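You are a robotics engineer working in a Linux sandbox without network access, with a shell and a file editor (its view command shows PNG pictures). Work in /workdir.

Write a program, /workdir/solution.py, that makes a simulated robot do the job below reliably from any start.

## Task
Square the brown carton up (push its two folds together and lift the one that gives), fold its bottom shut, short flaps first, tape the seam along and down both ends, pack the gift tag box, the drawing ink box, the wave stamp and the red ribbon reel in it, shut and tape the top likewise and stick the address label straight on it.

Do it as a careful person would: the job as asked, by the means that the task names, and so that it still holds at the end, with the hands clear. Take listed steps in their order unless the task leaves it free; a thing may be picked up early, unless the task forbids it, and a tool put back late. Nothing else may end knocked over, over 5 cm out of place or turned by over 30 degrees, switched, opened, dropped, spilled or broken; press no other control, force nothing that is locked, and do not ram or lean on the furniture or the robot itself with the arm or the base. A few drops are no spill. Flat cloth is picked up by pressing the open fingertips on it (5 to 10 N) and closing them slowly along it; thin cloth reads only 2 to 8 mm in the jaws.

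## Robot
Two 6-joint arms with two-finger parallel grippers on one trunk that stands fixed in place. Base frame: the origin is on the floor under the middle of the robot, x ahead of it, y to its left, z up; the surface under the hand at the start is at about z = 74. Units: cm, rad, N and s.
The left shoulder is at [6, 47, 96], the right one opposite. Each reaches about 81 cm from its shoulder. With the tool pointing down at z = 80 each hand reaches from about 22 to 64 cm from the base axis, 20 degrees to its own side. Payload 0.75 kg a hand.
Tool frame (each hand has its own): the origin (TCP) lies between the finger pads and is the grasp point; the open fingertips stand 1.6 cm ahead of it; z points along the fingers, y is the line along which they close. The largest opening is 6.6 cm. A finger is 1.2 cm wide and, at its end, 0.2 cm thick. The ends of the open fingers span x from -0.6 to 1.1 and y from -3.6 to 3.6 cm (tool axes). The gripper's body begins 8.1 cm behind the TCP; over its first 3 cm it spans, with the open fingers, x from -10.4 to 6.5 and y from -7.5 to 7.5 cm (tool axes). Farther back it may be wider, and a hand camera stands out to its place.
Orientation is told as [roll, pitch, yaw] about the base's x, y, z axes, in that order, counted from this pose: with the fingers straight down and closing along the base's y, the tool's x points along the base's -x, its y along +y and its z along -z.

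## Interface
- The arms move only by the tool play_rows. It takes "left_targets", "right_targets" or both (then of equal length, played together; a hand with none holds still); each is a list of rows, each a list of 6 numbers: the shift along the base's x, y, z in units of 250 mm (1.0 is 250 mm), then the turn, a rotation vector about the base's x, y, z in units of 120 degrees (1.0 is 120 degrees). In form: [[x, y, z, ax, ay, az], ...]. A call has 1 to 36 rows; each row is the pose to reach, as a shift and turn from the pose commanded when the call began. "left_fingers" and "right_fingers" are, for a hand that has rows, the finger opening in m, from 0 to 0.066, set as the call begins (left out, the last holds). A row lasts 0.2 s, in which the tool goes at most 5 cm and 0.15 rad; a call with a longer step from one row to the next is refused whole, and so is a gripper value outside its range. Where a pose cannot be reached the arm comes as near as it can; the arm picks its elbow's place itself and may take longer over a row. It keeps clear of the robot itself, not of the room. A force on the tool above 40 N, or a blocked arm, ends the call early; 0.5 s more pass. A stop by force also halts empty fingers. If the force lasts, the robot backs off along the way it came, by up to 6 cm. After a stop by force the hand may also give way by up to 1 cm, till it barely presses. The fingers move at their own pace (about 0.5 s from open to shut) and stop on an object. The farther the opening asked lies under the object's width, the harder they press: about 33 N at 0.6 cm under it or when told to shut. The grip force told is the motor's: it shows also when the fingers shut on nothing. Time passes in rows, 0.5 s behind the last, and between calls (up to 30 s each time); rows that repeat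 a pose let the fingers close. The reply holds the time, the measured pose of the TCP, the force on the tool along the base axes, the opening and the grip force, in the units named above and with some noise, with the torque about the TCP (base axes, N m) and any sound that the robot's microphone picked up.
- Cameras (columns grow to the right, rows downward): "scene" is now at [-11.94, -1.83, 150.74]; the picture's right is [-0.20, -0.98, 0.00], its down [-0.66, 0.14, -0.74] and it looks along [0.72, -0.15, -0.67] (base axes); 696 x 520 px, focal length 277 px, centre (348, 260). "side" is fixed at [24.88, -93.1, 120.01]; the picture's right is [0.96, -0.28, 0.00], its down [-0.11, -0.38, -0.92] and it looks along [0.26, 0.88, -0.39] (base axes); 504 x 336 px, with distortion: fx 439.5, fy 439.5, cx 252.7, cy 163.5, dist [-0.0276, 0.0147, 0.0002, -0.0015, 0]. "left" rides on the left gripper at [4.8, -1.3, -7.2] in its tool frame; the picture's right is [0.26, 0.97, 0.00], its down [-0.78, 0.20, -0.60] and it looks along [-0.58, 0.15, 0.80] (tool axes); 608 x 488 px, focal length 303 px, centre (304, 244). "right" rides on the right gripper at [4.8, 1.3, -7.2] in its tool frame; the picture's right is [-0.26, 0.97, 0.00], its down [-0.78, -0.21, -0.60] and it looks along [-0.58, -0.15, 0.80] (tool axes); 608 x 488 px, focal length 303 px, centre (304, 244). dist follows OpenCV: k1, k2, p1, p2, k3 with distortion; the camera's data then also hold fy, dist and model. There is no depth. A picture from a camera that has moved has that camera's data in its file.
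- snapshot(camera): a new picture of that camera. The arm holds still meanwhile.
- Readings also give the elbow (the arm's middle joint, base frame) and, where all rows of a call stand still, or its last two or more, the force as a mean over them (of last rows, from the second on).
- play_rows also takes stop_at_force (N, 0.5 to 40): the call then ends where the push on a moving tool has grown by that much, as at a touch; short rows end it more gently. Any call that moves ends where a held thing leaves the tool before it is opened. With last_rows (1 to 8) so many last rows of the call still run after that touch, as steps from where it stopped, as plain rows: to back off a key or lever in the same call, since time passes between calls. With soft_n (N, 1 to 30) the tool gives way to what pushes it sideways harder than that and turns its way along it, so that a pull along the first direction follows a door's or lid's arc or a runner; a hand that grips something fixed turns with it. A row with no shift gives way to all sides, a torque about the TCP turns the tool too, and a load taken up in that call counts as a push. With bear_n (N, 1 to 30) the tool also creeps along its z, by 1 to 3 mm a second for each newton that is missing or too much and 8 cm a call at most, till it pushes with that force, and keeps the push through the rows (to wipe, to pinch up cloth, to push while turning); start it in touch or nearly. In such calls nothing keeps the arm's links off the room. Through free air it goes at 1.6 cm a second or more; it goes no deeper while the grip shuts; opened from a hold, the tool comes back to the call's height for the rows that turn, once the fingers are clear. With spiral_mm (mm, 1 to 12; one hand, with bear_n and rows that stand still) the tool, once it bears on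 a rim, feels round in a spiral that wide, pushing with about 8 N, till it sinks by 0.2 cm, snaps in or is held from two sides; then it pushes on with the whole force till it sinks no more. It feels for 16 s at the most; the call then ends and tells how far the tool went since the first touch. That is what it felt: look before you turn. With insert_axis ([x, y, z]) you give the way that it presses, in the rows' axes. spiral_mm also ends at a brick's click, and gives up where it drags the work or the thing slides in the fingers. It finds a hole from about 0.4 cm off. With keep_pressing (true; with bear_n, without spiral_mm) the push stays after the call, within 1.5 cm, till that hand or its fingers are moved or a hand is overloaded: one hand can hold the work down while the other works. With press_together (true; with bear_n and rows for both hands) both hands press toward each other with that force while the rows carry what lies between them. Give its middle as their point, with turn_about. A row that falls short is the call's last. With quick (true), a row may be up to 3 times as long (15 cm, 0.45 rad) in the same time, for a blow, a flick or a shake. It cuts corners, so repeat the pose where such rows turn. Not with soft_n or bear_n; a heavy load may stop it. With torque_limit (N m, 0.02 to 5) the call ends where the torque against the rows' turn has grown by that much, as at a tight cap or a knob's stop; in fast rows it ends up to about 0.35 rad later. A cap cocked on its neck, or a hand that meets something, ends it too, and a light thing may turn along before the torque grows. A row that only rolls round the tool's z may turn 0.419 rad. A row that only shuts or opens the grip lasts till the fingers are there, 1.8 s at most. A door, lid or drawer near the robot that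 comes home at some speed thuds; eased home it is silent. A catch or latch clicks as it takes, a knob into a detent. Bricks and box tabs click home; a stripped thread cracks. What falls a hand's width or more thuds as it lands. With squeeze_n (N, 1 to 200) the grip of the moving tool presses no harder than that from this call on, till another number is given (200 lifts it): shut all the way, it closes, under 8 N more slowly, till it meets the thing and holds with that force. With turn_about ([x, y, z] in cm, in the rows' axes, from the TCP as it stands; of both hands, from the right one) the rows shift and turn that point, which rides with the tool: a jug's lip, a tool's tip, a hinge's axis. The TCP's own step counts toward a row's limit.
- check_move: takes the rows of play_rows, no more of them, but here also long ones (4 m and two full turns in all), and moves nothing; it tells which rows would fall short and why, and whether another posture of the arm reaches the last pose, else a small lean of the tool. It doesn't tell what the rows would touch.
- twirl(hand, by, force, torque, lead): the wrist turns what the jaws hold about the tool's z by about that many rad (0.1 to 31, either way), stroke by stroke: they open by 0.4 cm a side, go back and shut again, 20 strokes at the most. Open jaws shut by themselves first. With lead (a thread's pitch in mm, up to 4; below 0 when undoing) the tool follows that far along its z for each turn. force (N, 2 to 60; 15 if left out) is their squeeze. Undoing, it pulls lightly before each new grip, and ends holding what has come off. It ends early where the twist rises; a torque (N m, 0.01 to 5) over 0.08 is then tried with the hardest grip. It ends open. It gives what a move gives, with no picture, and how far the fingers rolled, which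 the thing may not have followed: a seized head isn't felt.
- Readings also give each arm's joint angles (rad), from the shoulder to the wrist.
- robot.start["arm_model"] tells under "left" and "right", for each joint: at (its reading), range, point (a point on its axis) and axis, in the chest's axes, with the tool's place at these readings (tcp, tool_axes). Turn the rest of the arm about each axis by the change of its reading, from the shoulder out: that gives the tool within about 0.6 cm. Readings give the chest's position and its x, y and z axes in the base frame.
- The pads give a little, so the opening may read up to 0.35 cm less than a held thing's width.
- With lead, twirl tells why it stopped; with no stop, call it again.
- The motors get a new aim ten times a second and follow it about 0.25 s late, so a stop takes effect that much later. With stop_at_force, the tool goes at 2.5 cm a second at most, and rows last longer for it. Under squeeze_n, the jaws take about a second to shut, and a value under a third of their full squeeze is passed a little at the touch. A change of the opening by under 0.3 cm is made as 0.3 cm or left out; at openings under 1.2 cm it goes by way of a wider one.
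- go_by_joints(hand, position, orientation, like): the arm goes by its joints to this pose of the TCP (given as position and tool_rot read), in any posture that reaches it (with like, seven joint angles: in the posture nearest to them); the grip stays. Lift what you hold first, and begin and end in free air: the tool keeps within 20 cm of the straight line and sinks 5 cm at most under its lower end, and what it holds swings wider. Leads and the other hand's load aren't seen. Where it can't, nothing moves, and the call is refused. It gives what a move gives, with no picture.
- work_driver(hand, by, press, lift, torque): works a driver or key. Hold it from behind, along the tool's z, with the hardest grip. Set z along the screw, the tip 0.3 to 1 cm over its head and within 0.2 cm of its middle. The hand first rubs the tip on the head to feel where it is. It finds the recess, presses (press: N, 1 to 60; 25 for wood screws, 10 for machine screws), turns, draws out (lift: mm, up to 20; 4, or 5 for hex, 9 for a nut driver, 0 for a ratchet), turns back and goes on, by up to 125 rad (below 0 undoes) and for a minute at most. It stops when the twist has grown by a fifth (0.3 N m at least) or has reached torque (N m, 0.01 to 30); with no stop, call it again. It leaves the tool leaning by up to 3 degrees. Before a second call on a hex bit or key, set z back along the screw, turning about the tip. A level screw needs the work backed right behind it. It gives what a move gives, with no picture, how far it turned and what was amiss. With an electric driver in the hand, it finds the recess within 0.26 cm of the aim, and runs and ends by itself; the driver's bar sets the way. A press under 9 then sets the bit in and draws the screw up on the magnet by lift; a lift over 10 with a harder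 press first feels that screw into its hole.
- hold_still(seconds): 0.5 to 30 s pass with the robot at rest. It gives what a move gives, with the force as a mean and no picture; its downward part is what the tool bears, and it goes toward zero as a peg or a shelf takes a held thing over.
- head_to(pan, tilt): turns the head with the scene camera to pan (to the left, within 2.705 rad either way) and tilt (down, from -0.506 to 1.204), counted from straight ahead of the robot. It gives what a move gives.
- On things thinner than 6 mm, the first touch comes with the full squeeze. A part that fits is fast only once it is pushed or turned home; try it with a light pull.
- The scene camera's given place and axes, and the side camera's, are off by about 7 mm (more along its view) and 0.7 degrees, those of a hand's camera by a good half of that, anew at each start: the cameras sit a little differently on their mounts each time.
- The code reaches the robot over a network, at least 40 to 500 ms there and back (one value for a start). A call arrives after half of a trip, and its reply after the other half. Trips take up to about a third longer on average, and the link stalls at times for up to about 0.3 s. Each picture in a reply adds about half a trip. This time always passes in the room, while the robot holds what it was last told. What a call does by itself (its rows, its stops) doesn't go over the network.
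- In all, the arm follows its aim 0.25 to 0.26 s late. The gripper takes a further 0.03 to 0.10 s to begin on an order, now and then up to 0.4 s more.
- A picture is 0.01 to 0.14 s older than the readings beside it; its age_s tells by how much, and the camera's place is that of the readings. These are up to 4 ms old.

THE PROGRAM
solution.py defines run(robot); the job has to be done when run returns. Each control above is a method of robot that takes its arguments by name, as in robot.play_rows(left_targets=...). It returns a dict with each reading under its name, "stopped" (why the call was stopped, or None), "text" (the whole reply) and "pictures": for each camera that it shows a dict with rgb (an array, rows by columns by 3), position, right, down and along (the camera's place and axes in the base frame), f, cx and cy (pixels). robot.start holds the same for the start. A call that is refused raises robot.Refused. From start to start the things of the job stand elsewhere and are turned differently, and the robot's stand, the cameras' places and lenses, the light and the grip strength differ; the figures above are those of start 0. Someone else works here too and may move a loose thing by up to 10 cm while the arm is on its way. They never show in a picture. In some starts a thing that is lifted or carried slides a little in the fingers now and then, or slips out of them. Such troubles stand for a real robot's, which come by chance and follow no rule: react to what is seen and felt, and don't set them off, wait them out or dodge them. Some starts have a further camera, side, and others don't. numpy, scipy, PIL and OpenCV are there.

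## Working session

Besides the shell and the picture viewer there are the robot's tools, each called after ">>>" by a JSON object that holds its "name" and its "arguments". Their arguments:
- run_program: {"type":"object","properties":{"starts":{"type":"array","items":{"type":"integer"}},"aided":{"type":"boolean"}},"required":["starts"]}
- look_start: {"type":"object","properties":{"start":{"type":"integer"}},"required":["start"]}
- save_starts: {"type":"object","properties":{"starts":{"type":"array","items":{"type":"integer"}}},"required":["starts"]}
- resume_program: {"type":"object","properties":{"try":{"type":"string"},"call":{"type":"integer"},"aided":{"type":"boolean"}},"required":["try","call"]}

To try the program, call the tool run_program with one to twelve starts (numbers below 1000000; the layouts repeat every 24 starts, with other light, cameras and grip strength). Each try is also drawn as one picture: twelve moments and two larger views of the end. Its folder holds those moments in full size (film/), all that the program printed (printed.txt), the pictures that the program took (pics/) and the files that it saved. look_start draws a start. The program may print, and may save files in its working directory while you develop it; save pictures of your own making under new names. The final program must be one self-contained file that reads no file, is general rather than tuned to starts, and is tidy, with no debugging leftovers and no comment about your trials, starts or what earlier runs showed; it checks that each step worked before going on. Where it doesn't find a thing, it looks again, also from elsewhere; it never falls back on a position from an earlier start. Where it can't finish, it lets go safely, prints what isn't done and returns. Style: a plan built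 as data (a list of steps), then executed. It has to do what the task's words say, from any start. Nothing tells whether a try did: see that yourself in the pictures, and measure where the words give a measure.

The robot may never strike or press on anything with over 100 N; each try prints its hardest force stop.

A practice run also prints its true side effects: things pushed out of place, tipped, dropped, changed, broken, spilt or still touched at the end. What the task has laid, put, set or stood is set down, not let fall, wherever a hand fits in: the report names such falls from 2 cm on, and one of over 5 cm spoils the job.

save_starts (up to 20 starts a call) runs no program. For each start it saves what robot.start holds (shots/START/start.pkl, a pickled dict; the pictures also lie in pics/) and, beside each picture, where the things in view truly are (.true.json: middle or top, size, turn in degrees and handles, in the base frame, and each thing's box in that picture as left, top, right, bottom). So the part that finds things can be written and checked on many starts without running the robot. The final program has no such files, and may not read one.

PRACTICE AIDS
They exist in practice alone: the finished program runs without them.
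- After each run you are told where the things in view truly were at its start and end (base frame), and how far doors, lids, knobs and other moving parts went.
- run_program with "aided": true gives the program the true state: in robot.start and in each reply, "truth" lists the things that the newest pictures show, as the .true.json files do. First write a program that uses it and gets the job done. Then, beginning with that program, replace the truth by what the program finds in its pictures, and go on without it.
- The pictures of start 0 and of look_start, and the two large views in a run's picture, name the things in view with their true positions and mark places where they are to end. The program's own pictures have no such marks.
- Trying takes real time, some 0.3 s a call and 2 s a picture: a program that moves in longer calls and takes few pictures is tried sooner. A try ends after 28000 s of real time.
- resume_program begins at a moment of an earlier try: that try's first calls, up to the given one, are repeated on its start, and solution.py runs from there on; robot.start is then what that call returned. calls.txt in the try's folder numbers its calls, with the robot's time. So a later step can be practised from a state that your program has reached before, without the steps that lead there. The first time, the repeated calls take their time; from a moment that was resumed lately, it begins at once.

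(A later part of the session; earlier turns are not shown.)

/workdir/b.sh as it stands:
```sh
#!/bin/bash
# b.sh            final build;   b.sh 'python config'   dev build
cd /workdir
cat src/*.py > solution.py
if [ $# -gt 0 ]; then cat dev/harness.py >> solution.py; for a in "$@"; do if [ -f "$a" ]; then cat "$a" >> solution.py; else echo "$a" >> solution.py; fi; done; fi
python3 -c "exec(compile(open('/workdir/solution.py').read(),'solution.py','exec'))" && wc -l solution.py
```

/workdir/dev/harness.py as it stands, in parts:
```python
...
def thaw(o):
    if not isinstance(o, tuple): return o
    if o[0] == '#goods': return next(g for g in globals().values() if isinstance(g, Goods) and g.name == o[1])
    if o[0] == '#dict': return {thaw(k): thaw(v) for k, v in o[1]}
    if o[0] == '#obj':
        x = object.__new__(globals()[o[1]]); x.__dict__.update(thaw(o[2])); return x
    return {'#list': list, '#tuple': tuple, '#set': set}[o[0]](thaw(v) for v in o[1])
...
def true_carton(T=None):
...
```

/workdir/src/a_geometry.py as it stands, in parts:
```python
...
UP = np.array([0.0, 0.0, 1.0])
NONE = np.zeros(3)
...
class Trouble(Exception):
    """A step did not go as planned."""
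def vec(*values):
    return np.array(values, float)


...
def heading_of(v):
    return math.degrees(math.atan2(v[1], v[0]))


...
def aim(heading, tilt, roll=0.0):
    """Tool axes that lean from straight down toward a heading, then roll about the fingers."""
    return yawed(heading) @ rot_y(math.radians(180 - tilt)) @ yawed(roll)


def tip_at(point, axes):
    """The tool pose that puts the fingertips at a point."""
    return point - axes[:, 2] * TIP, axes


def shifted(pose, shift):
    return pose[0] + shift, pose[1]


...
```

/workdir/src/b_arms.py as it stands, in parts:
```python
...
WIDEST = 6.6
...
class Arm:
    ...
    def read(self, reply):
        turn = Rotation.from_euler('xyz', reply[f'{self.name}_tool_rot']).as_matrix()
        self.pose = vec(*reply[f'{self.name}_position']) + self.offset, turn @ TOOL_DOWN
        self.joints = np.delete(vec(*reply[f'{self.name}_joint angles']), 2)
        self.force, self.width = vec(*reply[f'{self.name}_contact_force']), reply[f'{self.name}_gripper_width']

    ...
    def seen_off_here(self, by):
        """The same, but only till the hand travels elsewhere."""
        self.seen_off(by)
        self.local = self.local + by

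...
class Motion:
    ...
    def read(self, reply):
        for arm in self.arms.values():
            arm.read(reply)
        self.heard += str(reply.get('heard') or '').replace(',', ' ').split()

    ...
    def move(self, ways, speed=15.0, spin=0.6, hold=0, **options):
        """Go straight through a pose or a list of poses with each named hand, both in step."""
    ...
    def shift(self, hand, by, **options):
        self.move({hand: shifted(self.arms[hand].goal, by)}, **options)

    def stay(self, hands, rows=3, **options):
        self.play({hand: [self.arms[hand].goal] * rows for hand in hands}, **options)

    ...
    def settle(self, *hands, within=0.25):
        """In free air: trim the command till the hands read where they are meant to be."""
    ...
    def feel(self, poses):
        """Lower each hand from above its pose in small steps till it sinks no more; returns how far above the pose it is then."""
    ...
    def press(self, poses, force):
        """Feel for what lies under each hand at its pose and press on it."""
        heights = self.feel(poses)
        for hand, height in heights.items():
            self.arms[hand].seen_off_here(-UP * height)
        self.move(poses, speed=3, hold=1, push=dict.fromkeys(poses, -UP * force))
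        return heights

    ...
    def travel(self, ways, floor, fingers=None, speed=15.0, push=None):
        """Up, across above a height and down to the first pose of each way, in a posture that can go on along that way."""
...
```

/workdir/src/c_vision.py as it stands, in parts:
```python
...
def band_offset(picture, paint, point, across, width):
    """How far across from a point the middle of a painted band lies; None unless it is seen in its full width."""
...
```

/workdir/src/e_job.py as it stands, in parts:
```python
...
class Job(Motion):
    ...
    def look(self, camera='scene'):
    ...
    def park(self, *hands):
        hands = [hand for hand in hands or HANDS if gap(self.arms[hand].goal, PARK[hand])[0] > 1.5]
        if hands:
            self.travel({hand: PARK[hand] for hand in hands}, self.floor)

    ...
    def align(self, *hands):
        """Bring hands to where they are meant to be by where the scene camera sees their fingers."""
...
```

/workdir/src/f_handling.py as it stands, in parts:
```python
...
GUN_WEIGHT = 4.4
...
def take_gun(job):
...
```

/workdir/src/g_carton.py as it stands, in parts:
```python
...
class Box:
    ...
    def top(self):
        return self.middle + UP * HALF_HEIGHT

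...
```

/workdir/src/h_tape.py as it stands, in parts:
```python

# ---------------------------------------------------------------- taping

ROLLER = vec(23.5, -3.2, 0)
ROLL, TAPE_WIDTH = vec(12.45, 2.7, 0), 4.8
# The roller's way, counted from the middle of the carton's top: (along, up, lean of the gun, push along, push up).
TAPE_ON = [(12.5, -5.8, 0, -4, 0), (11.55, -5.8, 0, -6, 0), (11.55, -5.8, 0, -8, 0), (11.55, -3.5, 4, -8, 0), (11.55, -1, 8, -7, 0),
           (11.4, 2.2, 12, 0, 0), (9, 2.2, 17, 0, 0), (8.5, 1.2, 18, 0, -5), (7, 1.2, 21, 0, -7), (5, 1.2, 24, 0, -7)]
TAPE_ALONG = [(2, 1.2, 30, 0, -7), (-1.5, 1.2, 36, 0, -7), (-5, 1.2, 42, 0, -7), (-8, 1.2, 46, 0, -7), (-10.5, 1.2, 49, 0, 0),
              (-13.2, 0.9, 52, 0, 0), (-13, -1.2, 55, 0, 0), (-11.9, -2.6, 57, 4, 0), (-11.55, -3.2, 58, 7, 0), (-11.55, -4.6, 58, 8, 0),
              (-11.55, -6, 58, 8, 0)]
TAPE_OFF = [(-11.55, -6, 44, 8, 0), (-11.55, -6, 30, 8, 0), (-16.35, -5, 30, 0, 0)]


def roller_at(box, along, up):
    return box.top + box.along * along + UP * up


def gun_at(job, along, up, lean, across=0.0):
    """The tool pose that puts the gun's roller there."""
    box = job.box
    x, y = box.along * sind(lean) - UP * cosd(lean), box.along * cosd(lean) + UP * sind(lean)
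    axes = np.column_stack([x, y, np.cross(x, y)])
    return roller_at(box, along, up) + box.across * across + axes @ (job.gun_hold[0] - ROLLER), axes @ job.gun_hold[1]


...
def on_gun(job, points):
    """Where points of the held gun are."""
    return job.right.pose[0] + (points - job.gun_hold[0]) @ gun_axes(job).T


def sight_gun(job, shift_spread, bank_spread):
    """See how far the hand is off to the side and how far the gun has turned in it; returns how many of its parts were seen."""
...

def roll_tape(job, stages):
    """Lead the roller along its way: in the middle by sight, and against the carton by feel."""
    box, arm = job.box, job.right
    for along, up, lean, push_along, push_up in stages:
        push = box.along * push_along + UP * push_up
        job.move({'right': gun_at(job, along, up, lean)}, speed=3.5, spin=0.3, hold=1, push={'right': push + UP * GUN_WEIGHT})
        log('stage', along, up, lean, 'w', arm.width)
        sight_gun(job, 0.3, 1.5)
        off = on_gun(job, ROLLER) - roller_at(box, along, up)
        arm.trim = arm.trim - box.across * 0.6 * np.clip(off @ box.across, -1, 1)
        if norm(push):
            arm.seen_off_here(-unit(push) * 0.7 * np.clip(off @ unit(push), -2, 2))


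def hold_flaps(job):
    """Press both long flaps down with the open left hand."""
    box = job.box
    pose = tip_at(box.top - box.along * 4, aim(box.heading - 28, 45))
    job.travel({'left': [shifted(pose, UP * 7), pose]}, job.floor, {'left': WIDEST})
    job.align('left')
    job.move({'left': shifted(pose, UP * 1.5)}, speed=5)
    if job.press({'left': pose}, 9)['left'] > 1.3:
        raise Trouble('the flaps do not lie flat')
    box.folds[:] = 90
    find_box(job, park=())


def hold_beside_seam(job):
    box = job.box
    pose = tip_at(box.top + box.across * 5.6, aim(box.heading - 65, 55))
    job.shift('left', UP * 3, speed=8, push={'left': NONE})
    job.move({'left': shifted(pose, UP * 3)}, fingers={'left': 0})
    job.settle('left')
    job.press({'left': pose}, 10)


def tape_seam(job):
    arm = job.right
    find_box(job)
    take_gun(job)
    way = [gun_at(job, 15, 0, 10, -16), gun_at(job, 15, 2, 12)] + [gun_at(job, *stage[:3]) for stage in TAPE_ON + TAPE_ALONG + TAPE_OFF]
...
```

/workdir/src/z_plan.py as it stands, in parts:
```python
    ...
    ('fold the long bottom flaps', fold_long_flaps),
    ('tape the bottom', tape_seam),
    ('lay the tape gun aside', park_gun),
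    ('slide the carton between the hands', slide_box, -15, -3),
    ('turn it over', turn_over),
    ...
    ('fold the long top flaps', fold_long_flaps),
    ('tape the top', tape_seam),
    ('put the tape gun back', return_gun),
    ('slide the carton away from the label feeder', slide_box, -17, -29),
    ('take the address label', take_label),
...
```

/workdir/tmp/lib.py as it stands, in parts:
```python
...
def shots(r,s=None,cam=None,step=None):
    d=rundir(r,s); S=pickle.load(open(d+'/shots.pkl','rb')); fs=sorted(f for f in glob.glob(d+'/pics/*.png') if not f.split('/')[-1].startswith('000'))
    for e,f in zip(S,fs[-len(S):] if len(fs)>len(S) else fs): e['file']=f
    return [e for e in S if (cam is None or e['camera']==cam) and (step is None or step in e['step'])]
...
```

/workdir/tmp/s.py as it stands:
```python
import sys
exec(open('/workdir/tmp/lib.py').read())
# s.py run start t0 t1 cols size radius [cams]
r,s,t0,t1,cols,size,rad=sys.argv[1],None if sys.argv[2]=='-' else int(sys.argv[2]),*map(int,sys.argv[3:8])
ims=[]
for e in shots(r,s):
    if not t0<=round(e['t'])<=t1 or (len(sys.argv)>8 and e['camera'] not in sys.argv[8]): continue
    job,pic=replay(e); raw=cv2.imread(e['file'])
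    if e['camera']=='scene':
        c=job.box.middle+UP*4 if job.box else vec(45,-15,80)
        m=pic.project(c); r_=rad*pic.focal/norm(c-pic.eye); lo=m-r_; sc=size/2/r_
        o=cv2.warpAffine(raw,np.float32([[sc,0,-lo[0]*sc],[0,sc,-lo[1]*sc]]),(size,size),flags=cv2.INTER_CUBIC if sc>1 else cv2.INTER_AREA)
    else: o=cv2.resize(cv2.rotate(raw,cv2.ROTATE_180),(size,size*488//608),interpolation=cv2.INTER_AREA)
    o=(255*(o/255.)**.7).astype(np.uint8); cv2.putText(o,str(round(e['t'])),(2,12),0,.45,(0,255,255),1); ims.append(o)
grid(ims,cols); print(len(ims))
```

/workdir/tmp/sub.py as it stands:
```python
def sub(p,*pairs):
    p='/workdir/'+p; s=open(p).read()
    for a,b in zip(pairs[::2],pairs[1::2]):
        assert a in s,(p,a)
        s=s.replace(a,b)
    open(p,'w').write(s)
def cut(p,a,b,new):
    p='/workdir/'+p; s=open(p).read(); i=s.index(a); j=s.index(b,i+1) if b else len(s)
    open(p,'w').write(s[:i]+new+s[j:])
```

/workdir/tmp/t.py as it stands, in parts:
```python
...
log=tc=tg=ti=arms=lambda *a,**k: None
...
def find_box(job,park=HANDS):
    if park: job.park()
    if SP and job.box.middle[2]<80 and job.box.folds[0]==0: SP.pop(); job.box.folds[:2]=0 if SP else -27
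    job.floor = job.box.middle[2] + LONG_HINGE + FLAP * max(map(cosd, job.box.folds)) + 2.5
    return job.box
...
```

View /workdir/runs/074_start16/film.png

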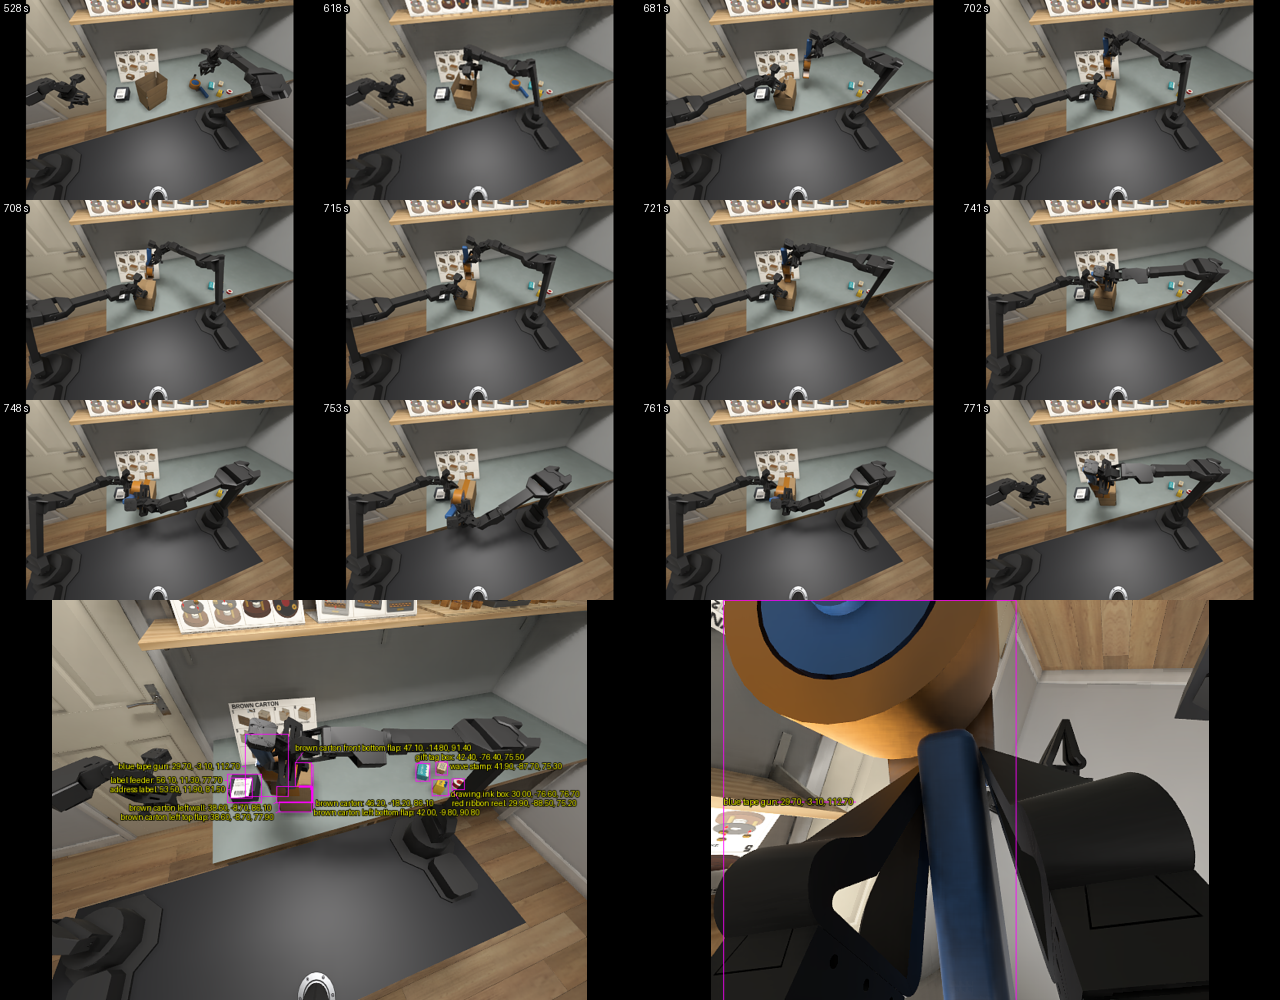

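```bash
cd /workdir && cat > tmp/g2.py <<'EOF'
import sys
exec(open('/workdir/tmp/lib.py').read())
for e in shots(sys.argv[1],int(sys.argv[2]),'scene'):
    r=true_carton(e['truth']); job=thaw(e['job'])
    if r and int(sys.argv[3])<=e['t']<=int(sys.argv[4]): print(round(e['t']),r[0],round(heading_of(r[1][:,0]),1),r[1][:,2],round(r[2]),r[3],'L',job['arms']['left'].force)
EOF
python3 tmp/g2.py 74 16 690 800 | cut -c1-150; python3 tmp/s.py 74 16 745 766 5 300 22
```

```text
693 [44.15 -9.18 86.13] -24.8 [ 0.  0. -1.] 88 {'bb': 90, 'fb': 88, 'lb': 90, 'lt': 0, 'rb': 90} L [ 1.2 -1.8  7.7]
698 [44.15 -9.15 86.12] -24.6 [-0.  0. -1.] 88 {'bb': 90, 'fb': 87, 'lb': 90, 'lt': 0, 'rb': 90} L [ 0.3 -1.7  7.1]
702 [44.15 -9.15 86.12] -24.6 [-0.  0. -1.] 88 {'bb': 90, 'fb': 87, 'lb': 90, 'lt': 0, 'rb': 90} L [ 1.  -1.1  5.9]
705 [44.14 -9.15 86.12] -24.6 [-0.  0. -1.] 88 {'bb': 90, 'fb': 87, 'lb': 90, 'lt': 0, 'rb': 90} L [-0.2 -1.9  7.1]
707 [44.13 -9.15 86.12] -24.5 [-0.  0. -1.] 88 {'bb': 90, 'fb': 87, 'lb': 90, 'lt': 0, 'rb': 90} L [ 1.  -1.2  6.4]
708 [44.04 -9.1  86.12] -24.4 [-0.  0. -1.] 87 {'bb': 90, 'fb': 87, 'lb': 90, 'lt': 0, 'rb': 90} L [ 0.  -0.5  7.6]
710 [44.03 -9.07 86.12] -24.6 [-0.  0. -1.] 87 {'bb': 90, 'fb': 87, 'lb': 90, 'lt': 0, 'rb': 90} L [-0.5  0.7  8.6]
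711 [43.99 -9.07 86.12] -24.5 [-0.  0. -1.] 87 {'bb': 90, 'fb': 87, 'lb': 90, 'lt': 0, 'rb': 90} L [-1.2  0.4  8.1]
713 [43.93 -9.13 86.12] -24.6 [-0.  0. -1.] 87 {'bb': 90, 'fb': 87, 'lb': 90, 'lt': 0, 'rb': 90} L [-1.6  1.   9. ]
715 [43.83 -9.19 86.16] -24.8 [ 0. -0. -1.] 87 {'bb': 90, 'fb': 87, 'lb': 90, 'lt': 0, 'rb': 90} L [-1.   0.1  9.2]
717 [43.83 -9.15 86.12] -24.7 [-0.  0. -1.] 87 {'bb': 90, 'fb': 87, 'lb': 90, 'lt': 0, 'rb': 90} L [-0.4 -0.2  7.1]
719 [43.83 -9.15 86.12] -24.7 [-0.  0. -1.] 87 {'bb': 90, 'fb': 87, 'lb': 90, 'lt': 0, 'rb': 90} L [ 0.5 -0.1  7. ]
720 [43.83 -9.15 86.12] -24.7 [-0.  0. -1.] 87 {'bb': 90, 'fb': 87, 'lb': 90, 'lt': 0, 'rb': 90} L [ 0.5 -0.5  7.3]
722 [43.83 -9.15 86.12] -24.7 [-0.  0. -1.] 87 {'bb': 90, 'fb': 87, 'lb': 90, 'lt': 0, 'rb': 90} L [ 0.2 -0.3  7.6]
724 [43.83 -9.15 86.12] -24.7 [-0.  0. -1.] 87 {'bb': 90, 'fb': 87, 'lb': 90, 'lt': 0, 'rb': 90} L [-0.3 -0.9  8.5]
738 [43.82 -9.09 86.12] -24.7 [ 0.  0. -1.] 87 {'bb': 90, 'bt': 2, 'fb': 88, 'lb': 90, 'rb': 90} L [-2.1  2.  12.8]
741 [43.82 -9.09 86.12] -24.7 [ 0.  0. -1.] 87 {'bb': 90, 'bt': 2, 'fb': 88, 'lb': 90, 'rb': 90} L [-2.   1.7 13.2]
743 [43.82 -9.09 86.12] -24.7 [ 0.  0. -1.] 87 {'bb': 90, 'bt': 2, 'fb': 88, 'lb': 90, 'rb': 90} L [-1.6  1.2 12.9]
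746 [43.82 -9.09 86.12] -24.7 [ 0.  0. -1.] 87 {'bb': 90, 'bt': 2, 'fb': 88, 'lb': 90, 'rb': 90} L [-1.6  0.9 13.2]
748 [43.82 -9.09 86.12] -24.8 [-0.  0. -1.] 87 {'bb': 90, 'bt': 2, 'fb': 88, 'lb': 90, 'lt': 0, 'rb': 90} L [-1.1  0.9 14.2]
750 [43.82 -9.09 86.12] -24.8 [-0.  0. -1.] 87 {'bb': 90, 'bt': 2, 'fb': 88, 'lb': 90, 'lt': 0, 'rb': 90} L [-1.5  1.5 13.3]
752 [43.82 -9.09 86.12] -24.8 [-0.  0. -1.] 87 {'bb': 90, 'bt': 2, 'fb': 88, 'lb': 90, 'lt': 0, 'rb': 90} L [-0.8  0.3 14.7]
753 [43.82 -9.09 86.12] -24.8 [-0.  0. -1.] 87 {'bb': 90, 'bt': 2, 'fb': 88, 'lb': 90, 'lt': 0, 'rb': 90} L [-0.9  1.3 13.3]
755 [44.76 -9.75 86.12] -21.5 [-0.  0. -1.] 87 {'bb': 90, 'bt': 2, 'fb': 88, 'lb': 90, 'lt': 0, 'rb': 90} L [-1.3 -0.1 13.3]
756 [ 45.36 -10.1   86.12] -20.0 [-0.  0. -1.] 87 {'bb': 90, 'bt': 1, 'fb': 88, 'lb': 90, 'lt': 0, 'rb': 90} L [-0.6  0.5 14.7]
758 [ 46.39 -10.5   86.12] -18.1 [-0.  0. -1.] 87 {'bb': 90, 'bt': 1, 'fb': 88, 'lb': 90, 'lt': 0, 'rb': 90} L [-1.1  0.5 13.6]
760 [ 46.42 -10.5   86.12] -18.2 [-0.  0. -1.] 87 {'bb': 90, 'bt': 1, 'fb': 88, 'lb': 90, 'lt': 0, 'rb': 90} L [-0.2  1.  14. ]
763 [ 48.4  -11.37  86.12] -15.3 [-0.  0. -1.] 87 {'bb': 90, 'bt': 0, 'fb': 88, 'lb': 90, 'lt': 0, 'rb': 90} L [-0.3  1.1 14. ]
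765 [ 48.4  -11.37  86.12] -15.3 [-0.  0. -1.] 87 {'bb': 90, 'bt': 0, 'fb': 88, 'lb': 90, 'lt': 0, 'rb': 90} L [-0.1  0.2 14.4]
11
```

View /workdir/tmp/m.png

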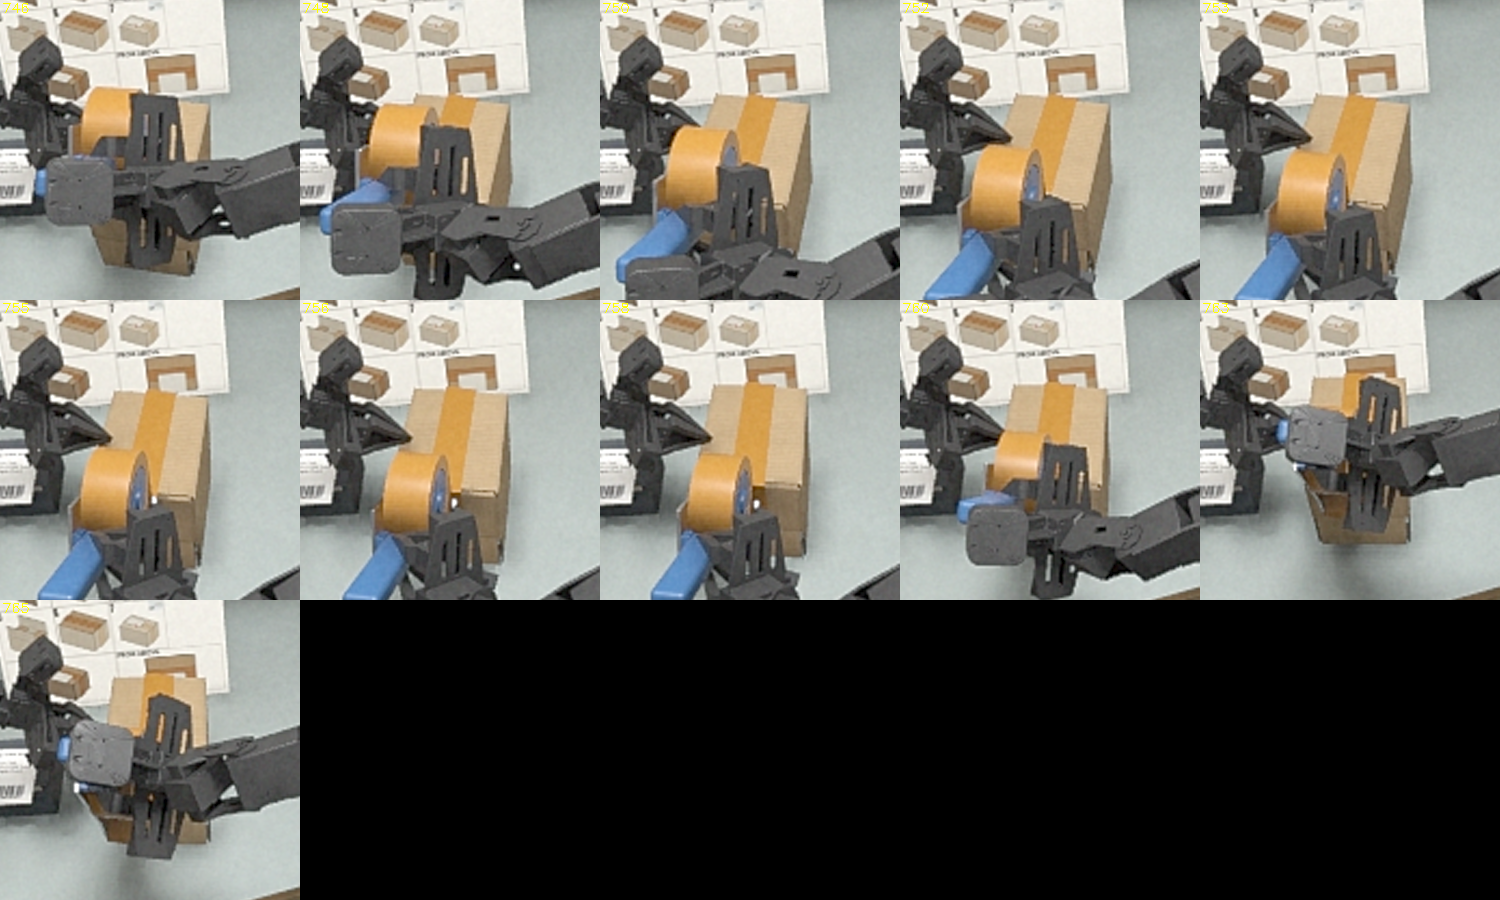

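```bash
cd /workdir && cat tmp/mock.py | head -80; cat tmp/t.py
```

```text
exec(open('/workdir/tmp/lib.py').read())
class Refused(Exception): pass
class Mock:
    """kinematics only"""
    Refused=Refused
    def __init__(m,s):
        m.start=pickle.load(open(f'/workdir/shots/{s}/start.pkl','rb')); m.r=dict(m.start); m.A={h:Arm(h) for h in HANDS}; m.t=0; m.calls=0; m.gbj=0; m.cmd={}
        for h,a in m.A.items(): a.read(m.start); m.cmd[h]=a.pose
        m.width=lambda h,w: w; m.least=9
    def reply(m):
        m.calls+=1
        for h,a in m.A.items():
            m.r[h+'_position']=a.pose[0]; m.r[h+'_tool_rot']=Rotation.from_matrix(a.pose[1]@TOOL_DOWN).as_euler('xyz'); m.r[h+'_joint angles']=np.insert(a.joints,2,0)
        m.r['t']=m.t; return dict(m.r)
    def play_rows(m,**k):
        for h,a in m.A.items():
            if h+'_targets' in k:
                p,R=m.cmd[h]; last=(p,R)
                for row in k[h+'_targets']:
                    pose=(p+vec(*row[:3])*25,exp_rot(vec(*row[3:])*math.pi/1.5)@R); g=gap(last,pose); assert g[0]<=5 and g[1]<=.15,g; last=pose
                    q=a.nearest(pose,a.joints)
                    if q is None or min((q-LOW_STOPS+vec(0,0,.15,0,0,0)).min(),(HIGH_STOPS-q).min())<0: raise Trouble(f'MOCK limit {h} {pose[0]} {q}')
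                    a.joints=q; w=norm(a.chain(q)[2]-a.shoulder); rm=np.minimum(q-LOW_STOPS,HIGH_STOPS-q); kk=rm.argmin()
                    if rm[kk]<m.least: m.least=rm[kk]; m.where=(h,int(kk)+1,np.round(pose[0]).tolist(),round(w,1))
                a.pose=m.cmd[h]=pose; n=len(k[h+'_targets'])
                if h+'_fingers' in k: m.r[h+'_gripper_width']=m.width(h,k[h+'_fingers']*100)
        m.t+=n*.2+.7; return m.reply()
    def go_by_joints(m,hand,position,orientation,like):
        a=m.A[hand]; a.pose=m.cmd[hand]=(vec(*position),Rotation.from_euler('xyz',orientation).as_matrix()@TOOL_DOWN); a.joints=a.nearest(a.pose,np.delete(like,2)); m.gbj+=1; m.t+=3; return m.reply()
    def head_to(m,**k): return m.reply()
    def hold_still(m,seconds): m.t+=seconds; return m.reply()
_c=Arm.commands
def _cmd(s,path,push):
    rows=_c(s,path,push); return [(shifted(p,s.trim),r[1]) for p,r in zip(path,rows)]
Arm.commands=_cmd
Job.look=lambda job,camera='scene': None
Job.settle=lambda *a,**k: None
def mockjob(s):
    global SPY
    m=Mock(s); job=Job(m); T=truth(s); SPY=m; m.fresh={}; m.job=job
    job.edge=front_edge(Picture(m.start['pictures']['scene'])); job.edge=min(job.edge,35)
    job.places={g:vec(*T[g.name]['centre'][:2],T[g.name]['yaw'],TABLE) for g in GOODS}
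    t=T.get('address label',dict(centre=[62,9],yaw=-90)); job.label=vec(*t['centre'][:2],t['yaw']+90,LABEL_HEIGHT)
    c,K,_,_=true_carton(T); job.tube=vec(*(c+K[:,0]*-7)[:2],heading_of(K[:,0])+90,2)
    t=T.get('blue tape gun'); job.gun=vec(*t['handles'][0][:2],t['yaw']) if t else vec(46,-54,10)
    return job,m
exec(open('/workdir/tmp/mock.py').read())
import traceback,warnings; warnings.simplefilter('ignore')
log=tc=tg=ti=arms=lambda *a,**k: None
def touch_table(job,p): job.move(p)
Motion.feel=lambda s,p: (s.move(p),dict.fromkeys(p,0.))[1]
Arm.force=property(lambda s:vec(0,0,20),lambda s,v:None)
Job.align=lambda *a: None
def wall_angle(job,*a):
    job.tube[3]=next(A); job.floor = max(LOW_FLOOR, TABLE + WIDTH * sind(min(job.tube[3], 90)) + 4); return job.tube[3]
def refine(pic,shape,guess,*a,**k): return Fit(np.array(guess,float),1,1,1)
def find_box(job,park=HANDS):
    if park: job.park()
    if SP and job.box.middle[2]<80 and job.box.folds[0]==0: SP.pop(); job.box.folds[:2]=0 if SP else -27
    job.floor = job.box.middle[2] + LONG_HINGE + FLAP * max(map(cosd, job.box.folds)) + 2.5
    return job.box
def find_gun(p,g,r): return g
def find_goods(p,goods,g,r): return g.copy()
def sight_gun(job,t): job.gun_hold=(vec(4.7,0,0),aim(0,BETA,180)); return True
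class H(list):
    def __contains__(s,x): return True
Job.heard=property(lambda s:H(),lambda s,v:None)
for st,edge,hd,BETA in ((0,28,18,42),(21,35,18,52),(16,23,12,58),(22,28,24,36)):
    job,m=mockjob(st); job.edge=edge; job.tube=vec(max(42.5,edge+8.5)-1,-15.5,hd,2,TABLE); A=iter((2,25,90,90)); SP=[1,1,1]
    job.gun_home=job.gun; job.gun=vec(edge+12,-63,0)
    for g,(x,y) in zip(GOODS,shelf_spots(job)): job.places[g]=vec(x,y,heading_of(vec(x,y,0)-job.right.shoulder),TABLE)
    for p in PLAN[6:]:
        m.width=lambda h,w:max(w,p[2].size[1] if p[1] is pack else 2.1 if p[1] in (tape_seam,park_gun,return_gun) and h=='right' else .3 if p[1] is bring_box else 0)
        m.least=9; t0=m.t
        try:
            p[1](job,*p[2:])
            if m.least<.12: print('    ',p[0],round(m.least,2),m.where)
        except Trouble as e: print(edge,hd,p[0],e,[f.name+':'+str(f.lineno) for f in traceback.extract_tb(e.__traceback__)][1:]); break
    else: print('ok',m.t,m.gbj,m.calls)
```

```bash
cd /workdir && cat > tmp/e.py <<'EOF'
exec(open('/workdir/tmp/sub.py').read())
cut('src/h_tape.py',"# The roller's way","def roller_at",'''# The roller's way, counted from the middle of the carton's top: (along, up, lean of the gun, push along, push up).
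TO_FAR_END = [(15, -3, 4, 0, 0), (14.5, -6, 0, 0, 0)]
UP_FAR_END = [(11.6, -6, 0, -6, 0), (11.6, -4, 3, -6, 0), (11.6, -2, 6, -6, 0)]
ONTO_TOP = [(11.6, 0, 9, -5, 0), (11.9, 2.2, 12, 0, 0), (9.5, 2.2, 17, 0, 0), (9, 1.3, 18, 0, -5), (7.3, 1.3, 21, 0, -6), (5.3, 1.3, 24, 0, -6)]
ALONG_TOP = [(2, 1.3, 30, 0, -6), (-1.5, 1.3, 36, 0, -6), (-5, 1.3, 42, 0, -6), (-8, 1.3, 46, 0, -6)]
DOWN_NEAR_END = [(-10.5, 1, 49, 0, 0), (-13.2, 0.6, 52, 0, 0), (-13, -1.5, 55, 0, 0), (-11.6, -3, 57, 4, 0), (-11.6, -4.8, 58, 4, 0),
                 (-11.6, -6.6, 58, 4, 0)]
CUT = [(-11.6, -6.6, 44, 4, 0), (-11.6, -6.6, 36, 4, 0), (-11.8, -6.6, 30, 4, 0), (-12, -6.6, 24, 5, 0)]


''')
cut('src/h_tape.py',"def roll_tape","# ------",'''def roll_tape(job, stages):
    """Lead the roller along its way: in the middle by sight, and on the top by feel."""
    box, arm = job.box, job.right
    for along, up, lean, push_along, push_up in stages:
        job.move({'right': gun_at(job, along, up, lean)}, speed=3.5, spin=0.3, hold=1,
                 push={'right': box.along * push_along + UP * (push_up + GUN_WEIGHT)})
        log('stage', along, up, lean, 'w', arm.width, len(job.heard))
        sight_gun(job, 0.3, 1.5)
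        off = on_gun(job, ROLLER) - roller_at(box, along, up)
        arm.trim = arm.trim - box.across * 0.6 * np.clip(off @ box.across, -1, 1)
        if push_up:
            arm.seen_off_here(-UP * 0.7 * np.clip(off[2], -1.5, 1.5))


def hold_flaps(job):
    """Press both long flaps down with the open left hand."""
    box = job.box
    pose = tip_at(box.top - box.along * 4, aim(box.heading - 28, 45))
    job.travel({'left': [shifted(pose, UP * 7), pose]}, job.floor, {'left': WIDEST})
    job.align('left')
    job.move({'left': shifted(pose, UP * 1.5)}, speed=5)
    if job.press({'left': pose}, 11)['left'] > 1.6:
        raise Trouble('the flaps do not lie flat')
    box.folds[:] = 90
    find_box(job, park=())


def hold_at(job, along, across):
    """Shift the left hand to press elsewhere on the top."""
    box = job.box
    pose = tip_at(box.top + box.along * along + box.across * across, aim(box.heading - 65, 55))
    job.shift('left', UP * 2.5, speed=8, push={'left': NONE})
    job.move({'left': shifted(pose, UP * 2.5)}, fingers={'left': 0})
    job.settle('left')
    job.press({'left': pose}, 13)


def start_tape(job):
    """Set the tape's end on the far end wall and roll up it; the roll is heard paying out once the tape has stuck."""
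    arm = job.right
    for spread in ((1.5, 5), (0.5, 2)):
        job.move({'right': gun_at(job, 15, 2, 12)}, speed=10)
        job.settle('right')
        if sight_gun(job, *spread) < 2:
            raise Trouble('the tape gun is not to be seen in the hand')
    arm.bearing = (ROLLER - job.gun_hold[0]) @ job.gun_hold[1]
    for _ in range(4):
        roll_tape(job, TO_FAR_END)
        job.heard = []
        roll_tape(job, UP_FAR_END)
        if 'rip' in job.heard:
            return
        arm.seen_off_here(job.box.along * 1.3)
    raise Trouble('the tape does not stick')


def cut_tape(job):
    """Lean the gun's blade into the tape till it is heard to part."""
    job.heard = []
    for stage in CUT:
        roll_tape(job, [stage])
        if 'snap' in job.heard:
            break
    job.move({'right': gun_at(job, -16.5, -5, stage[2])}, speed=5, push={'right': UP * GUN_WEIGHT})
    job.right.bearing = NONE
    job.shift('right', UP * 12, speed=10)


def check_tape(job):
    """The tape has to lie on the middle of the top and reach down the near end."""
    box = find_box(job)
    picture = job.look()
    spots = [(along, 0) for along in range(-8, 9, 4)] + [(-10.35, -1.5), (-10.35, -3)]
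    offsets = [band_offset(picture, 'tape', roller_at(box, *spot), box.across, TAPE_WIDTH) for spot in spots]
    log('tape', *offsets, '|', *[band_offset(picture, 'tape', roller_at(box, -10.35, -d), box.across, TAPE_WIDTH) for d in (4, 5, 6, 7, 8)])
    if sum(offset is None or abs(offset) > 2 for offset in offsets) > 2:
        raise Trouble('the tape does not cover the seam')


def tape_seam(job, put_away):
    find_box(job)
    take_gun(job)
    stages = TO_FAR_END + UP_FAR_END + ONTO_TOP + ALONG_TOP + DOWN_NEAR_END + CUT
    job.travel({'right': [gun_at(job, 15, 0, 10, -16), gun_at(job, 15, 2, 12)] + [gun_at(job, *stage[:3]) for stage in stages]},
               LOW_FLOOR, push={'right': UP * GUN_WEIGHT})
    hold_flaps(job)
    start_tape(job)
    roll_tape(job, ONTO_TOP)
    hold_at(job, 0, 5.2)
    roll_tape(job, ALONG_TOP)
    hold_at(job, 2, 0.5)
    job.stay(['left'], 2, push={'left': -job.box.along * 3 - UP * 14})
    roll_tape(job, DOWN_NEAR_END)
    cut_tape(job)
    job.stay(['left'], 2, push={'left': NONE})
    job.shift('left', UP * 3, speed=8)
    job.park('left')
    put_away(job)
    check_tape(job)


''')
sub('src/z_plan.py',"""    ('tape the bottom', tape_seam),
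    ('lay the tape gun aside', park_gun),
""","""    ('tape the bottom', tape_seam, park_gun),
""","""    ('tape the top', tape_seam),
    ('put the tape gun back', return_gun),
""","""    ('tape the top and put the tape gun back', tape_seam, return_gun),
""")
sub('tmp/t.py',"def sight_gun(job,t): job.gun_hold=(vec(4.7,0,0),aim(0,BETA,180)); return True","def sight_gun(job,*t): job.gun_hold=(vec(4.7,0,0),aim(0,BETA,180)); return 3\ndef band_offset(*a): return 0")
EOF
python3 tmp/e.py; python3 tmp/t.py; ./b.sh "STOP='spread its long flaps'"
```

```text
     slide the carton away from the label feeder 0.08 ('left', 2, [47.0, -9.0, 82.0], 57.3)
ok 894.3999999999999 6 474
     slide the carton away from the label feeder 0.04 ('left', 2, [48.0, -9.0, 82.0], 58.1)
ok 896.1999999999997 6 474
     slide the carton away from the label feeder 0.08 ('left', 2, [47.0, -9.0, 82.0], 57.3)
ok 908.8999999999997 6 481
     stand it on its top flaps 0.08 ('right', 2, [52.0, -28.0, 86.0], 55.2)
     slide the carton away from the label feeder 0.08 ('left', 2, [47.0, -9.0, 82.0], 57.3)
ok 903.1999999999998 8 478
2184 solution.py
```

>>> {"name": "resume_program", "arguments": {"try": "runs/073_start16", "call": 497, "aided": true}}

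```text
start 16: the program ran to its end; ended at 895 s after 180 calls; force stops 0; side effects: none; picture: runs/075_start16/film.png
truly, at the start (base frame, cm): brown carton middle [44.0, -8.9, 74.2], turned -96.0 degrees; gift tag box middle [31.6, 12.9, 75.5], turned 161.0 degrees; brown carton inside top [39.6, -8.4, 81.3], turned -96.0 degrees; drawing ink box middle [32.4, 22.5, 76.7], turned 101.0 degrees; wave stamp middle [42.7, 10.4, 75.3], turned 177.0 degrees; red ribbon reel middle [43.6, 17.3, 75.2], turned -77.0 degrees; address label middle [53.5, 11.9, 81.5], turned -104.0 degrees; brown carton left bottom flap middle [36.1, -5.0, 74.8], turned to 0.0 degrees (shut 90.0, open 0.0); brown carton front bottom flap middle [35.4, -7.9, 74.2], turned to 0.0 degrees (shut 90.0, open 0.0); brown carton back bottom flap middle [33.9, -21.8, 75.1], turned to 0.0 degrees (shut 90.0, open 0.0); brown carton left wall middle [44.3, -5.9, 74.8], turned to 2.0 degrees (shut 90.0, open 0.0); brown carton back wall middle [42.5, -22.8, 75.1], turned to 178.0 degrees (shut 90.0, open 0.0); brown carton left top flap middle [52.5, -6.8, 74.8], turned to 0.0 degrees (shut 90.0, open 0.0); brown carton front top flap middle [52.6, -9.8, 74.2], turned to 0.0 degrees (shut 90.0, open 0.0); brown carton back top flap middle [51.1, -23.7, 75.1], turned to 0.0 degrees (shut 90.0, open 0.0); label feeder middle [56.1, 11.3, 77.7], turned -104.0 degrees
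truly, at the end (base frame, cm): brown carton middle [40.3, -20.0, 79.9], turned 178.0 degrees; gift tag box middle [42.4, -76.4, 75.5], turned -40.0 degrees; drawing ink box middle [30.0, -76.6, 76.7], turned -51.0 degrees; wave stamp middle [41.9, -87.7, 75.3], turned -49.0 degrees; red ribbon reel middle [29.9, -88.5, 75.2], turned 162.0 degrees; address label middle [53.5, 11.9, 81.5], turned -104.0 degrees; blue tape gun middle [44.7, -61.2, 76.9], turned 1.0 degrees; brown carton front top flap middle [40.2, -21.8, 87.9], turned to -36.9 degrees (shut 90.0, open 0.0); brown carton back top flap middle [40.3, -3.4, 87.2], turned to -31.9 degrees (shut 90.0, open 0.0); label feeder middle [56.1, 11.3, 77.7], turned -104.0 degrees; brown carton back wall middle [40.2, -5.6, 79.2], turned to 92.4 degrees (shut 90.0, open 0.0); brown carton right top flap middle [30.1, -12.1, 87.8], turned to -0.1 degrees (shut 90.0, open 0.0); brown carton left top flap middle [50.4, -12.8, 87.8], turned to 0.1 degrees (shut 90.0, open 0.0)
truly, parts that move: brown carton left bottom flap turns from 90 (shut) to 0 (open) degrees: 0 at the start, 0 to 90.3 on the way, 89.8 at the end; brown carton front bottom flap turns from 90 (shut) to 0 (open) degrees: 0 at the start, 0 to 88.1 on the way, 87.5 at the end; brown carton back bottom flap turns from 90 (shut) to 0 (open) degrees: 0 at the start, 0 to 90.4 on the way, 90.1 at the end; brown carton left wall turns from 90 (shut) to 0 (open) degrees: 2 at the start, 2 to 87.9 on the way, 87.6 at the end; brown carton back wall turns from 90 (shut) to 0 (open) degrees: 178 at the start, 92.1 to 178 on the way, 92.4 at the end; brown carton left top flap turns from 90 (shut) to 0 (open) degrees: 0 at the start, 0 to 0.1 on the way,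 0.1 at the end; brown carton front top flap turns from 90 (shut) to 0 (open) degrees: 0 at the start, -73.6 to 0.7 on the way, -36.9 at the end; brown carton back top flap turns from 90 (shut) to 0 (open) degrees: 0 at the start, -64.6 to 3.2 on the way, -31.9 at the end
resumed 073 tape the bottom
888 TROUBLE in spread its long flaps : the carton is not to be seen ['spread_flaps:1906', 'find_box:1522']
892 TROUBLE in spread its long flaps : the carton is not to be seen ['spread_flaps:1906', 'find_box:1522']
Not done: spread its long flaps
pictures 43 last step: spread its long flaps 677
```

```bash
cd /workdir; nproc; grep -v ' part ' $(ls -d runs/* | tail -1)/log.txt | awk '/ stage /{s=$3" "$4" "$5" w"$7" h"$8; next} {if(s){print $0" <"s; s=""} else print}' | cut -c1-170
```

```text
2
652 box [42.6 -9.2 -25.2 1.5 50.6 50.4 82.4 88.] 0.9 0.9 1.0
652 TRUE c [44.1 -9.2 86.1] ex -24.4 ez [-0.0, 0.0, -1.0] th 88 bb51 fb47 lb88
660 gun [35.2 -63. 0.] [34.9 -63.5 -1.9] ([[35.4, -62.9, 76.9]], 0.0)
681 fingers left [0.1 0.3 0.] 87 82 89
681 align left [0.1 0.3 0.]
692 felt left 1.8 0.94
694 box [42.7 -9.1 -25.3 1.2 95.5 89.6 90. 90.] 0.9 0.9 0.7
694 TRUE c [44.1 -9.1 86.2] ex -24.7 ez [0.0, -0.0, -1.0] th 88 bb90 fb88 lb90
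698 gun est [14.6 0.1 2.1] bank 0 TRUE [12.7 -0.7 2.5] bank 0 yaw 2 lean 10 F [5. 7. -2.] -0.2 2.1
702 gun est [14.7 0.8 2.4] bank -2 TRUE [13. 0.1 2.8] bank -3 yaw 2 lean 11 F [-2. -2. -6.] -0.1 -0.2
705 gun est [14.5 0.7 -2.8] bank -2 TRUE [12.6 0. -2.1] bank -3 yaw 1 lean 2 F [-6. -5. -7.] 0.0 -0.2 <15 -3 4 w2.2 h0
707 gun est [14. 0.4 -5.7] bank -2 TRUE [12.1 -0.2 -4.8] bank -3 yaw 1 lean -2 F [-3. -2. -4.] 0.1 -0.3 <14.5 -6 0 w2.2 h0
709 gun est [11.5 -0.4 -6.1] bank -1 TRUE [11.7 -0.6 -5.7] bank -3 yaw -2 lean 3 F [13. 5. -3.] 0.0 0.4 <11.6 -6 0 w2.3 h0
711 gun est [11.5 0. -4.4] bank -2 TRUE [11.6 -0.3 -4.] bank -3 yaw 1 lean 6 F [13. 6. -3.] -0.0 0.3 <11.6 -4 3 w2.3 h1
712 gun est [11.5 -0.2 -2.4] bank -1 TRUE [11.5 -0.4 -2.] bank -3 yaw 1 lean 9 F [12. 5. -3.] -0.0 0.2 <11.6 -2 6 w2.3 h2
714 gun est [11.5 -0.4 -0.9] bank 0 TRUE [11.4 -0.6 -0.5] bank -2 yaw 2 lean 11 F [7. 1. -6.] 0.0 0.7 <11.6 0 9 w2.3 h3
716 gun est [11.6 0.8 1.8] bank -1 TRUE [10.2 0.2 1.9] bank -2 yaw 2 lean 10 F [2. 1. -6.] -0.0 -0.1 <11.9 2.2 12 w2.2 h4
718 gun est [9.4 0.1 1.9] bank -1 TRUE [7.9 -0.3 1.9] bank -2 yaw 1 lean 16 F [5. 7. -2.] 0.0 0.3 <9.5 2.2 17 w2.2 h4
720 gun est [9. -0.3 1.5] bank -1 TRUE [7.7 -0.6 1.5] bank -2 yaw 2 lean 18 F [4. 5. 4.] 0.0 0.4 <9 1.3 18 w2.2 h5
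722 gun est [7.6 -0.3 1.4] bank -1 TRUE [6.4 -0.8 1.6] bank -1 yaw 3 lean 21 F [3. 6. 3.] 0.0 0.1 <7.3 1.3 21 w2.2 h6
724 gun est [5.9 -0.1 1.5] bank -1 TRUE [5. -0.7 1.5] bank -1 yaw 2 lean 25 F [3. 5. 3.] 0.1 0.2 <5.3 1.3 24 w2.2 h6
734 felt left 1.4 -0.67
738 gun est [2.4 0. 1.4] bank -1 TRUE [1.8 -0.9 1.5] bank 0 yaw 2 lean 31 F [1. 6. 4.] 0.0 0.0 <2 1.3 30 w2.2 h8
740 gun est [-1.3 0. 1.2] bank 0 TRUE [-1.4 -1. 1.4] bank 0 yaw 0 lean 37 F [2. 4. 0.] 0.0 0.0 <-1.5 1.3 36 w2.2 h9
743 gun est [-4.7 0. 1.] bank 0 TRUE [-4.3 -1. 1.5] bank 1 yaw 1 lean 44 F [1. 1. 2.] 0.0 0.0 <-5 1.3 42 w2.2 h10
745 gun est [-7.8 0.2 1.1] bank 0 TRUE [-7.3 -1. 1.4] bank 1 yaw 0 lean 48 F [2. -4. -1.] -0.2 -0.2 <-8 1.3 46 w2.2 h11
752 felt left 0.5 0.01
756 gun est [-10.2 0.2 1.6] bank -1 TRUE [-9.7 -0.8 1.8] bank 0 yaw 0 lean 51 F [3. -4. -4.] 0.1 0.1 <-10.5 1 49 w2.2 h11
758 gun est [-13. 0.3 1.4] bank -1 TRUE [-12.4 -0.6 1.7] bank 0 yaw 0 lean 54 F [3. -4. -4.] 0.1 0.2 <-13.2 0.6 52 w2.2 h11
760 gun est [-12.7 0.2 -0.9] bank -1 TRUE [-12. -0.6 -0.4] bank 0 yaw 0 lean 58 F [0. 0. -2.] 0.1 0.1 <-13 -1.5 55 w2.2 h11
762 gun est [-12. -0. -2.3] bank -1 TRUE [-11.7 -0.4 -2.1] bank -1 yaw 0 lean 57 F [-6. -0. -2.] 0.1 0.2 <-11.6 -3 57 w2.2 h12
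764 gun est [-11.9 0.2 -4.3] bank -2 TRUE [-11.7 -0.2 -4.2] bank -1 yaw 0 lean 57 F [-5. -0. -2.] 0.0 0.1 <-11.6 -4.8 58 w2.2 h13
765 gun est [-12. 0. -6.] bank -2 TRUE [-11.6 -0.3 -5.7] bank -1 yaw 1 lean 58 F [-5. 0. -2.] 0.0 0.0 <-11.6 -6.6 58 w2.2 h13
768 gun est [-11.8 0. -6.4] bank -2 TRUE [-11.7 -0.3 -6.4] bank -2 yaw 0 lean 43 F [-7. 5. -5.] -0.1 -0.2 <-11.6 -6.6 44 w2.2 h0
769 heard snap
769 gun est [-12. 0. -6.] bank -1 TRUE [-12.1 -0.4 -6.1] bank -1 yaw 1 lean 36 F [-8. 5. -3.] -0.0 -0.0 <-11.6 -6.6 36 w2.2 h1
801 box [42.5 -9. -24.8 1.8 97. 86.2 85.8 90.] 0.9 0.9 1.0
801 TRUE c [43.9 -9. 86.1] ex -24.0 ez [0.0, 0.0, -1.0] th 88 bb90 fb88 lb90
801 tape 0.1 0.1 0.1 0.1 0.0 0.0 -0.1 | 0.0 None None None None
801 #615 tape the bottom
801 box [42.5 -9. -24.7 1.7 97.3 86.1 84. 90.] 0.9 0.9 1.0
801 TRUE c [43.9 -9. 86.1] ex -24.0 ez [0.0, 0.0, -1.0] th 88 bb90 fb88 lb90
813 fingers left [0.5 0.5 0.] 75 93 85
813 align left [0.5 0.5 0.]
813 fingers right [0.7 -0.7 0.] 83 95 66
813 align right [0.7 -0.7 0.]
818 squeezed L [46.7 -0.5 85.7] d [1. 0.4 1.] F [-3. 7. 1.] w 0.0 R [38.9 -17.3 84.5] d [0.1 -0.2 0.1] F [-5. -7. 3.] w 6.6
830 box [43.2 -14.5 -4.8 3.2 100.2 85.3 83.6 87.4] 0.9 0.9 1.0
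830 TRUE c [44.7 -14.5 86.1] ex -5.7 ez [0.0, 0.0, -1.0] th 88 bb90 fb88 lb90
830 #635 slide the carton between the hands
841 fingers left [0.7 0.5 0.] 91 100 77
841 align left [0.7 0.5 0.]
841 fingers right [0.6 -0.7 0.] 84 98 67
841 align right [0.6 -0.7 0.]
847 squeezed L [45.4 -5.2 85.5] d [1.4 0.5 1.] F [-3. 10. 3.] w 0.0 R [42.8 -24. 84.4] d [0.3 -0.6 -0.] F [-2. -7. 1.] w 6.6
852 half TRUE c [47.2 -14.6 93.2] ex -9.1 ez [0.9, -0.12, -0.41] th 88 bb90 fb88 lb90 rb90
858 over TRUE c [44.7 -14.6 87.] ex 165.9 ez [0.71, -0.01, 0.7] th 88 bb90 fb87 lb90
868 box [39.3 -12.9 -3. -1.1 0.1 0.2 -2.1 2.5] 0.6 0.9 1.0
868 TRUE c [40.6 -13.6 79.5] ex 174.4 ez [0.0, 0.04, 1.0] th 88 
868 #657 turn it over
868 box [39.3 -13. -2.2 -0.2 0.2 1.8 -2.2 4.3] 0.6 0.9 1.0
868 TRUE c [40.6 -13.6 79.5] ex 174.4 ez [0.0, 0.04, 1.0] th 88 
874 fingers left [0.7 0.3 0.] 88 100 75
874 align left [0.7 0.3 0.]
874 fingers right [-0.4 0.1 0.] 80 92 74
874 align right [-0.4 0.1 0.]
884 spread L [39.4 -0.3 88.3] d [0.1 -0. 0.4] F [1. -4. 4.] w 0.0 R [38.9 -25.9 87.8] d [0.1 -0.1 0.] F [1. 2. 6.] w 5.0
884 TRUE c [40.3 -13. 79.5] ex 177.8 ez [0.0, 0.04, 1.0] th 88 bb90 bt-65 fb88 ft-74 lb90
888 box [38.9 -13. -0.5 -2.7 2.4 0.8 -3.6 4.3] 0.4 0.9 1.0
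888 TRUE c [40.2 -12.8 79.5] ex 178.2 ez [0.0, 0.05, 1.0] th 88 bt-32 ft-37
888 TROUBLE in spread its long flaps : the carton is not to be seen ['spread_flaps:1906', 'find_box:1522']
892 box [38.9 -13. -0.5 -2.6 2.4 0.2 -3.6 4.] 0.4 0.9 1.0
892 TRUE c [40.2 -12.8 79.5] ex 178.2 ez [0.0, 0.05, 1.0] th 88 bt-32 ft-37
892 TROUBLE in spread its long flaps : the carton is not to be seen ['spread_flaps:1906', 'find_box:1522']
```

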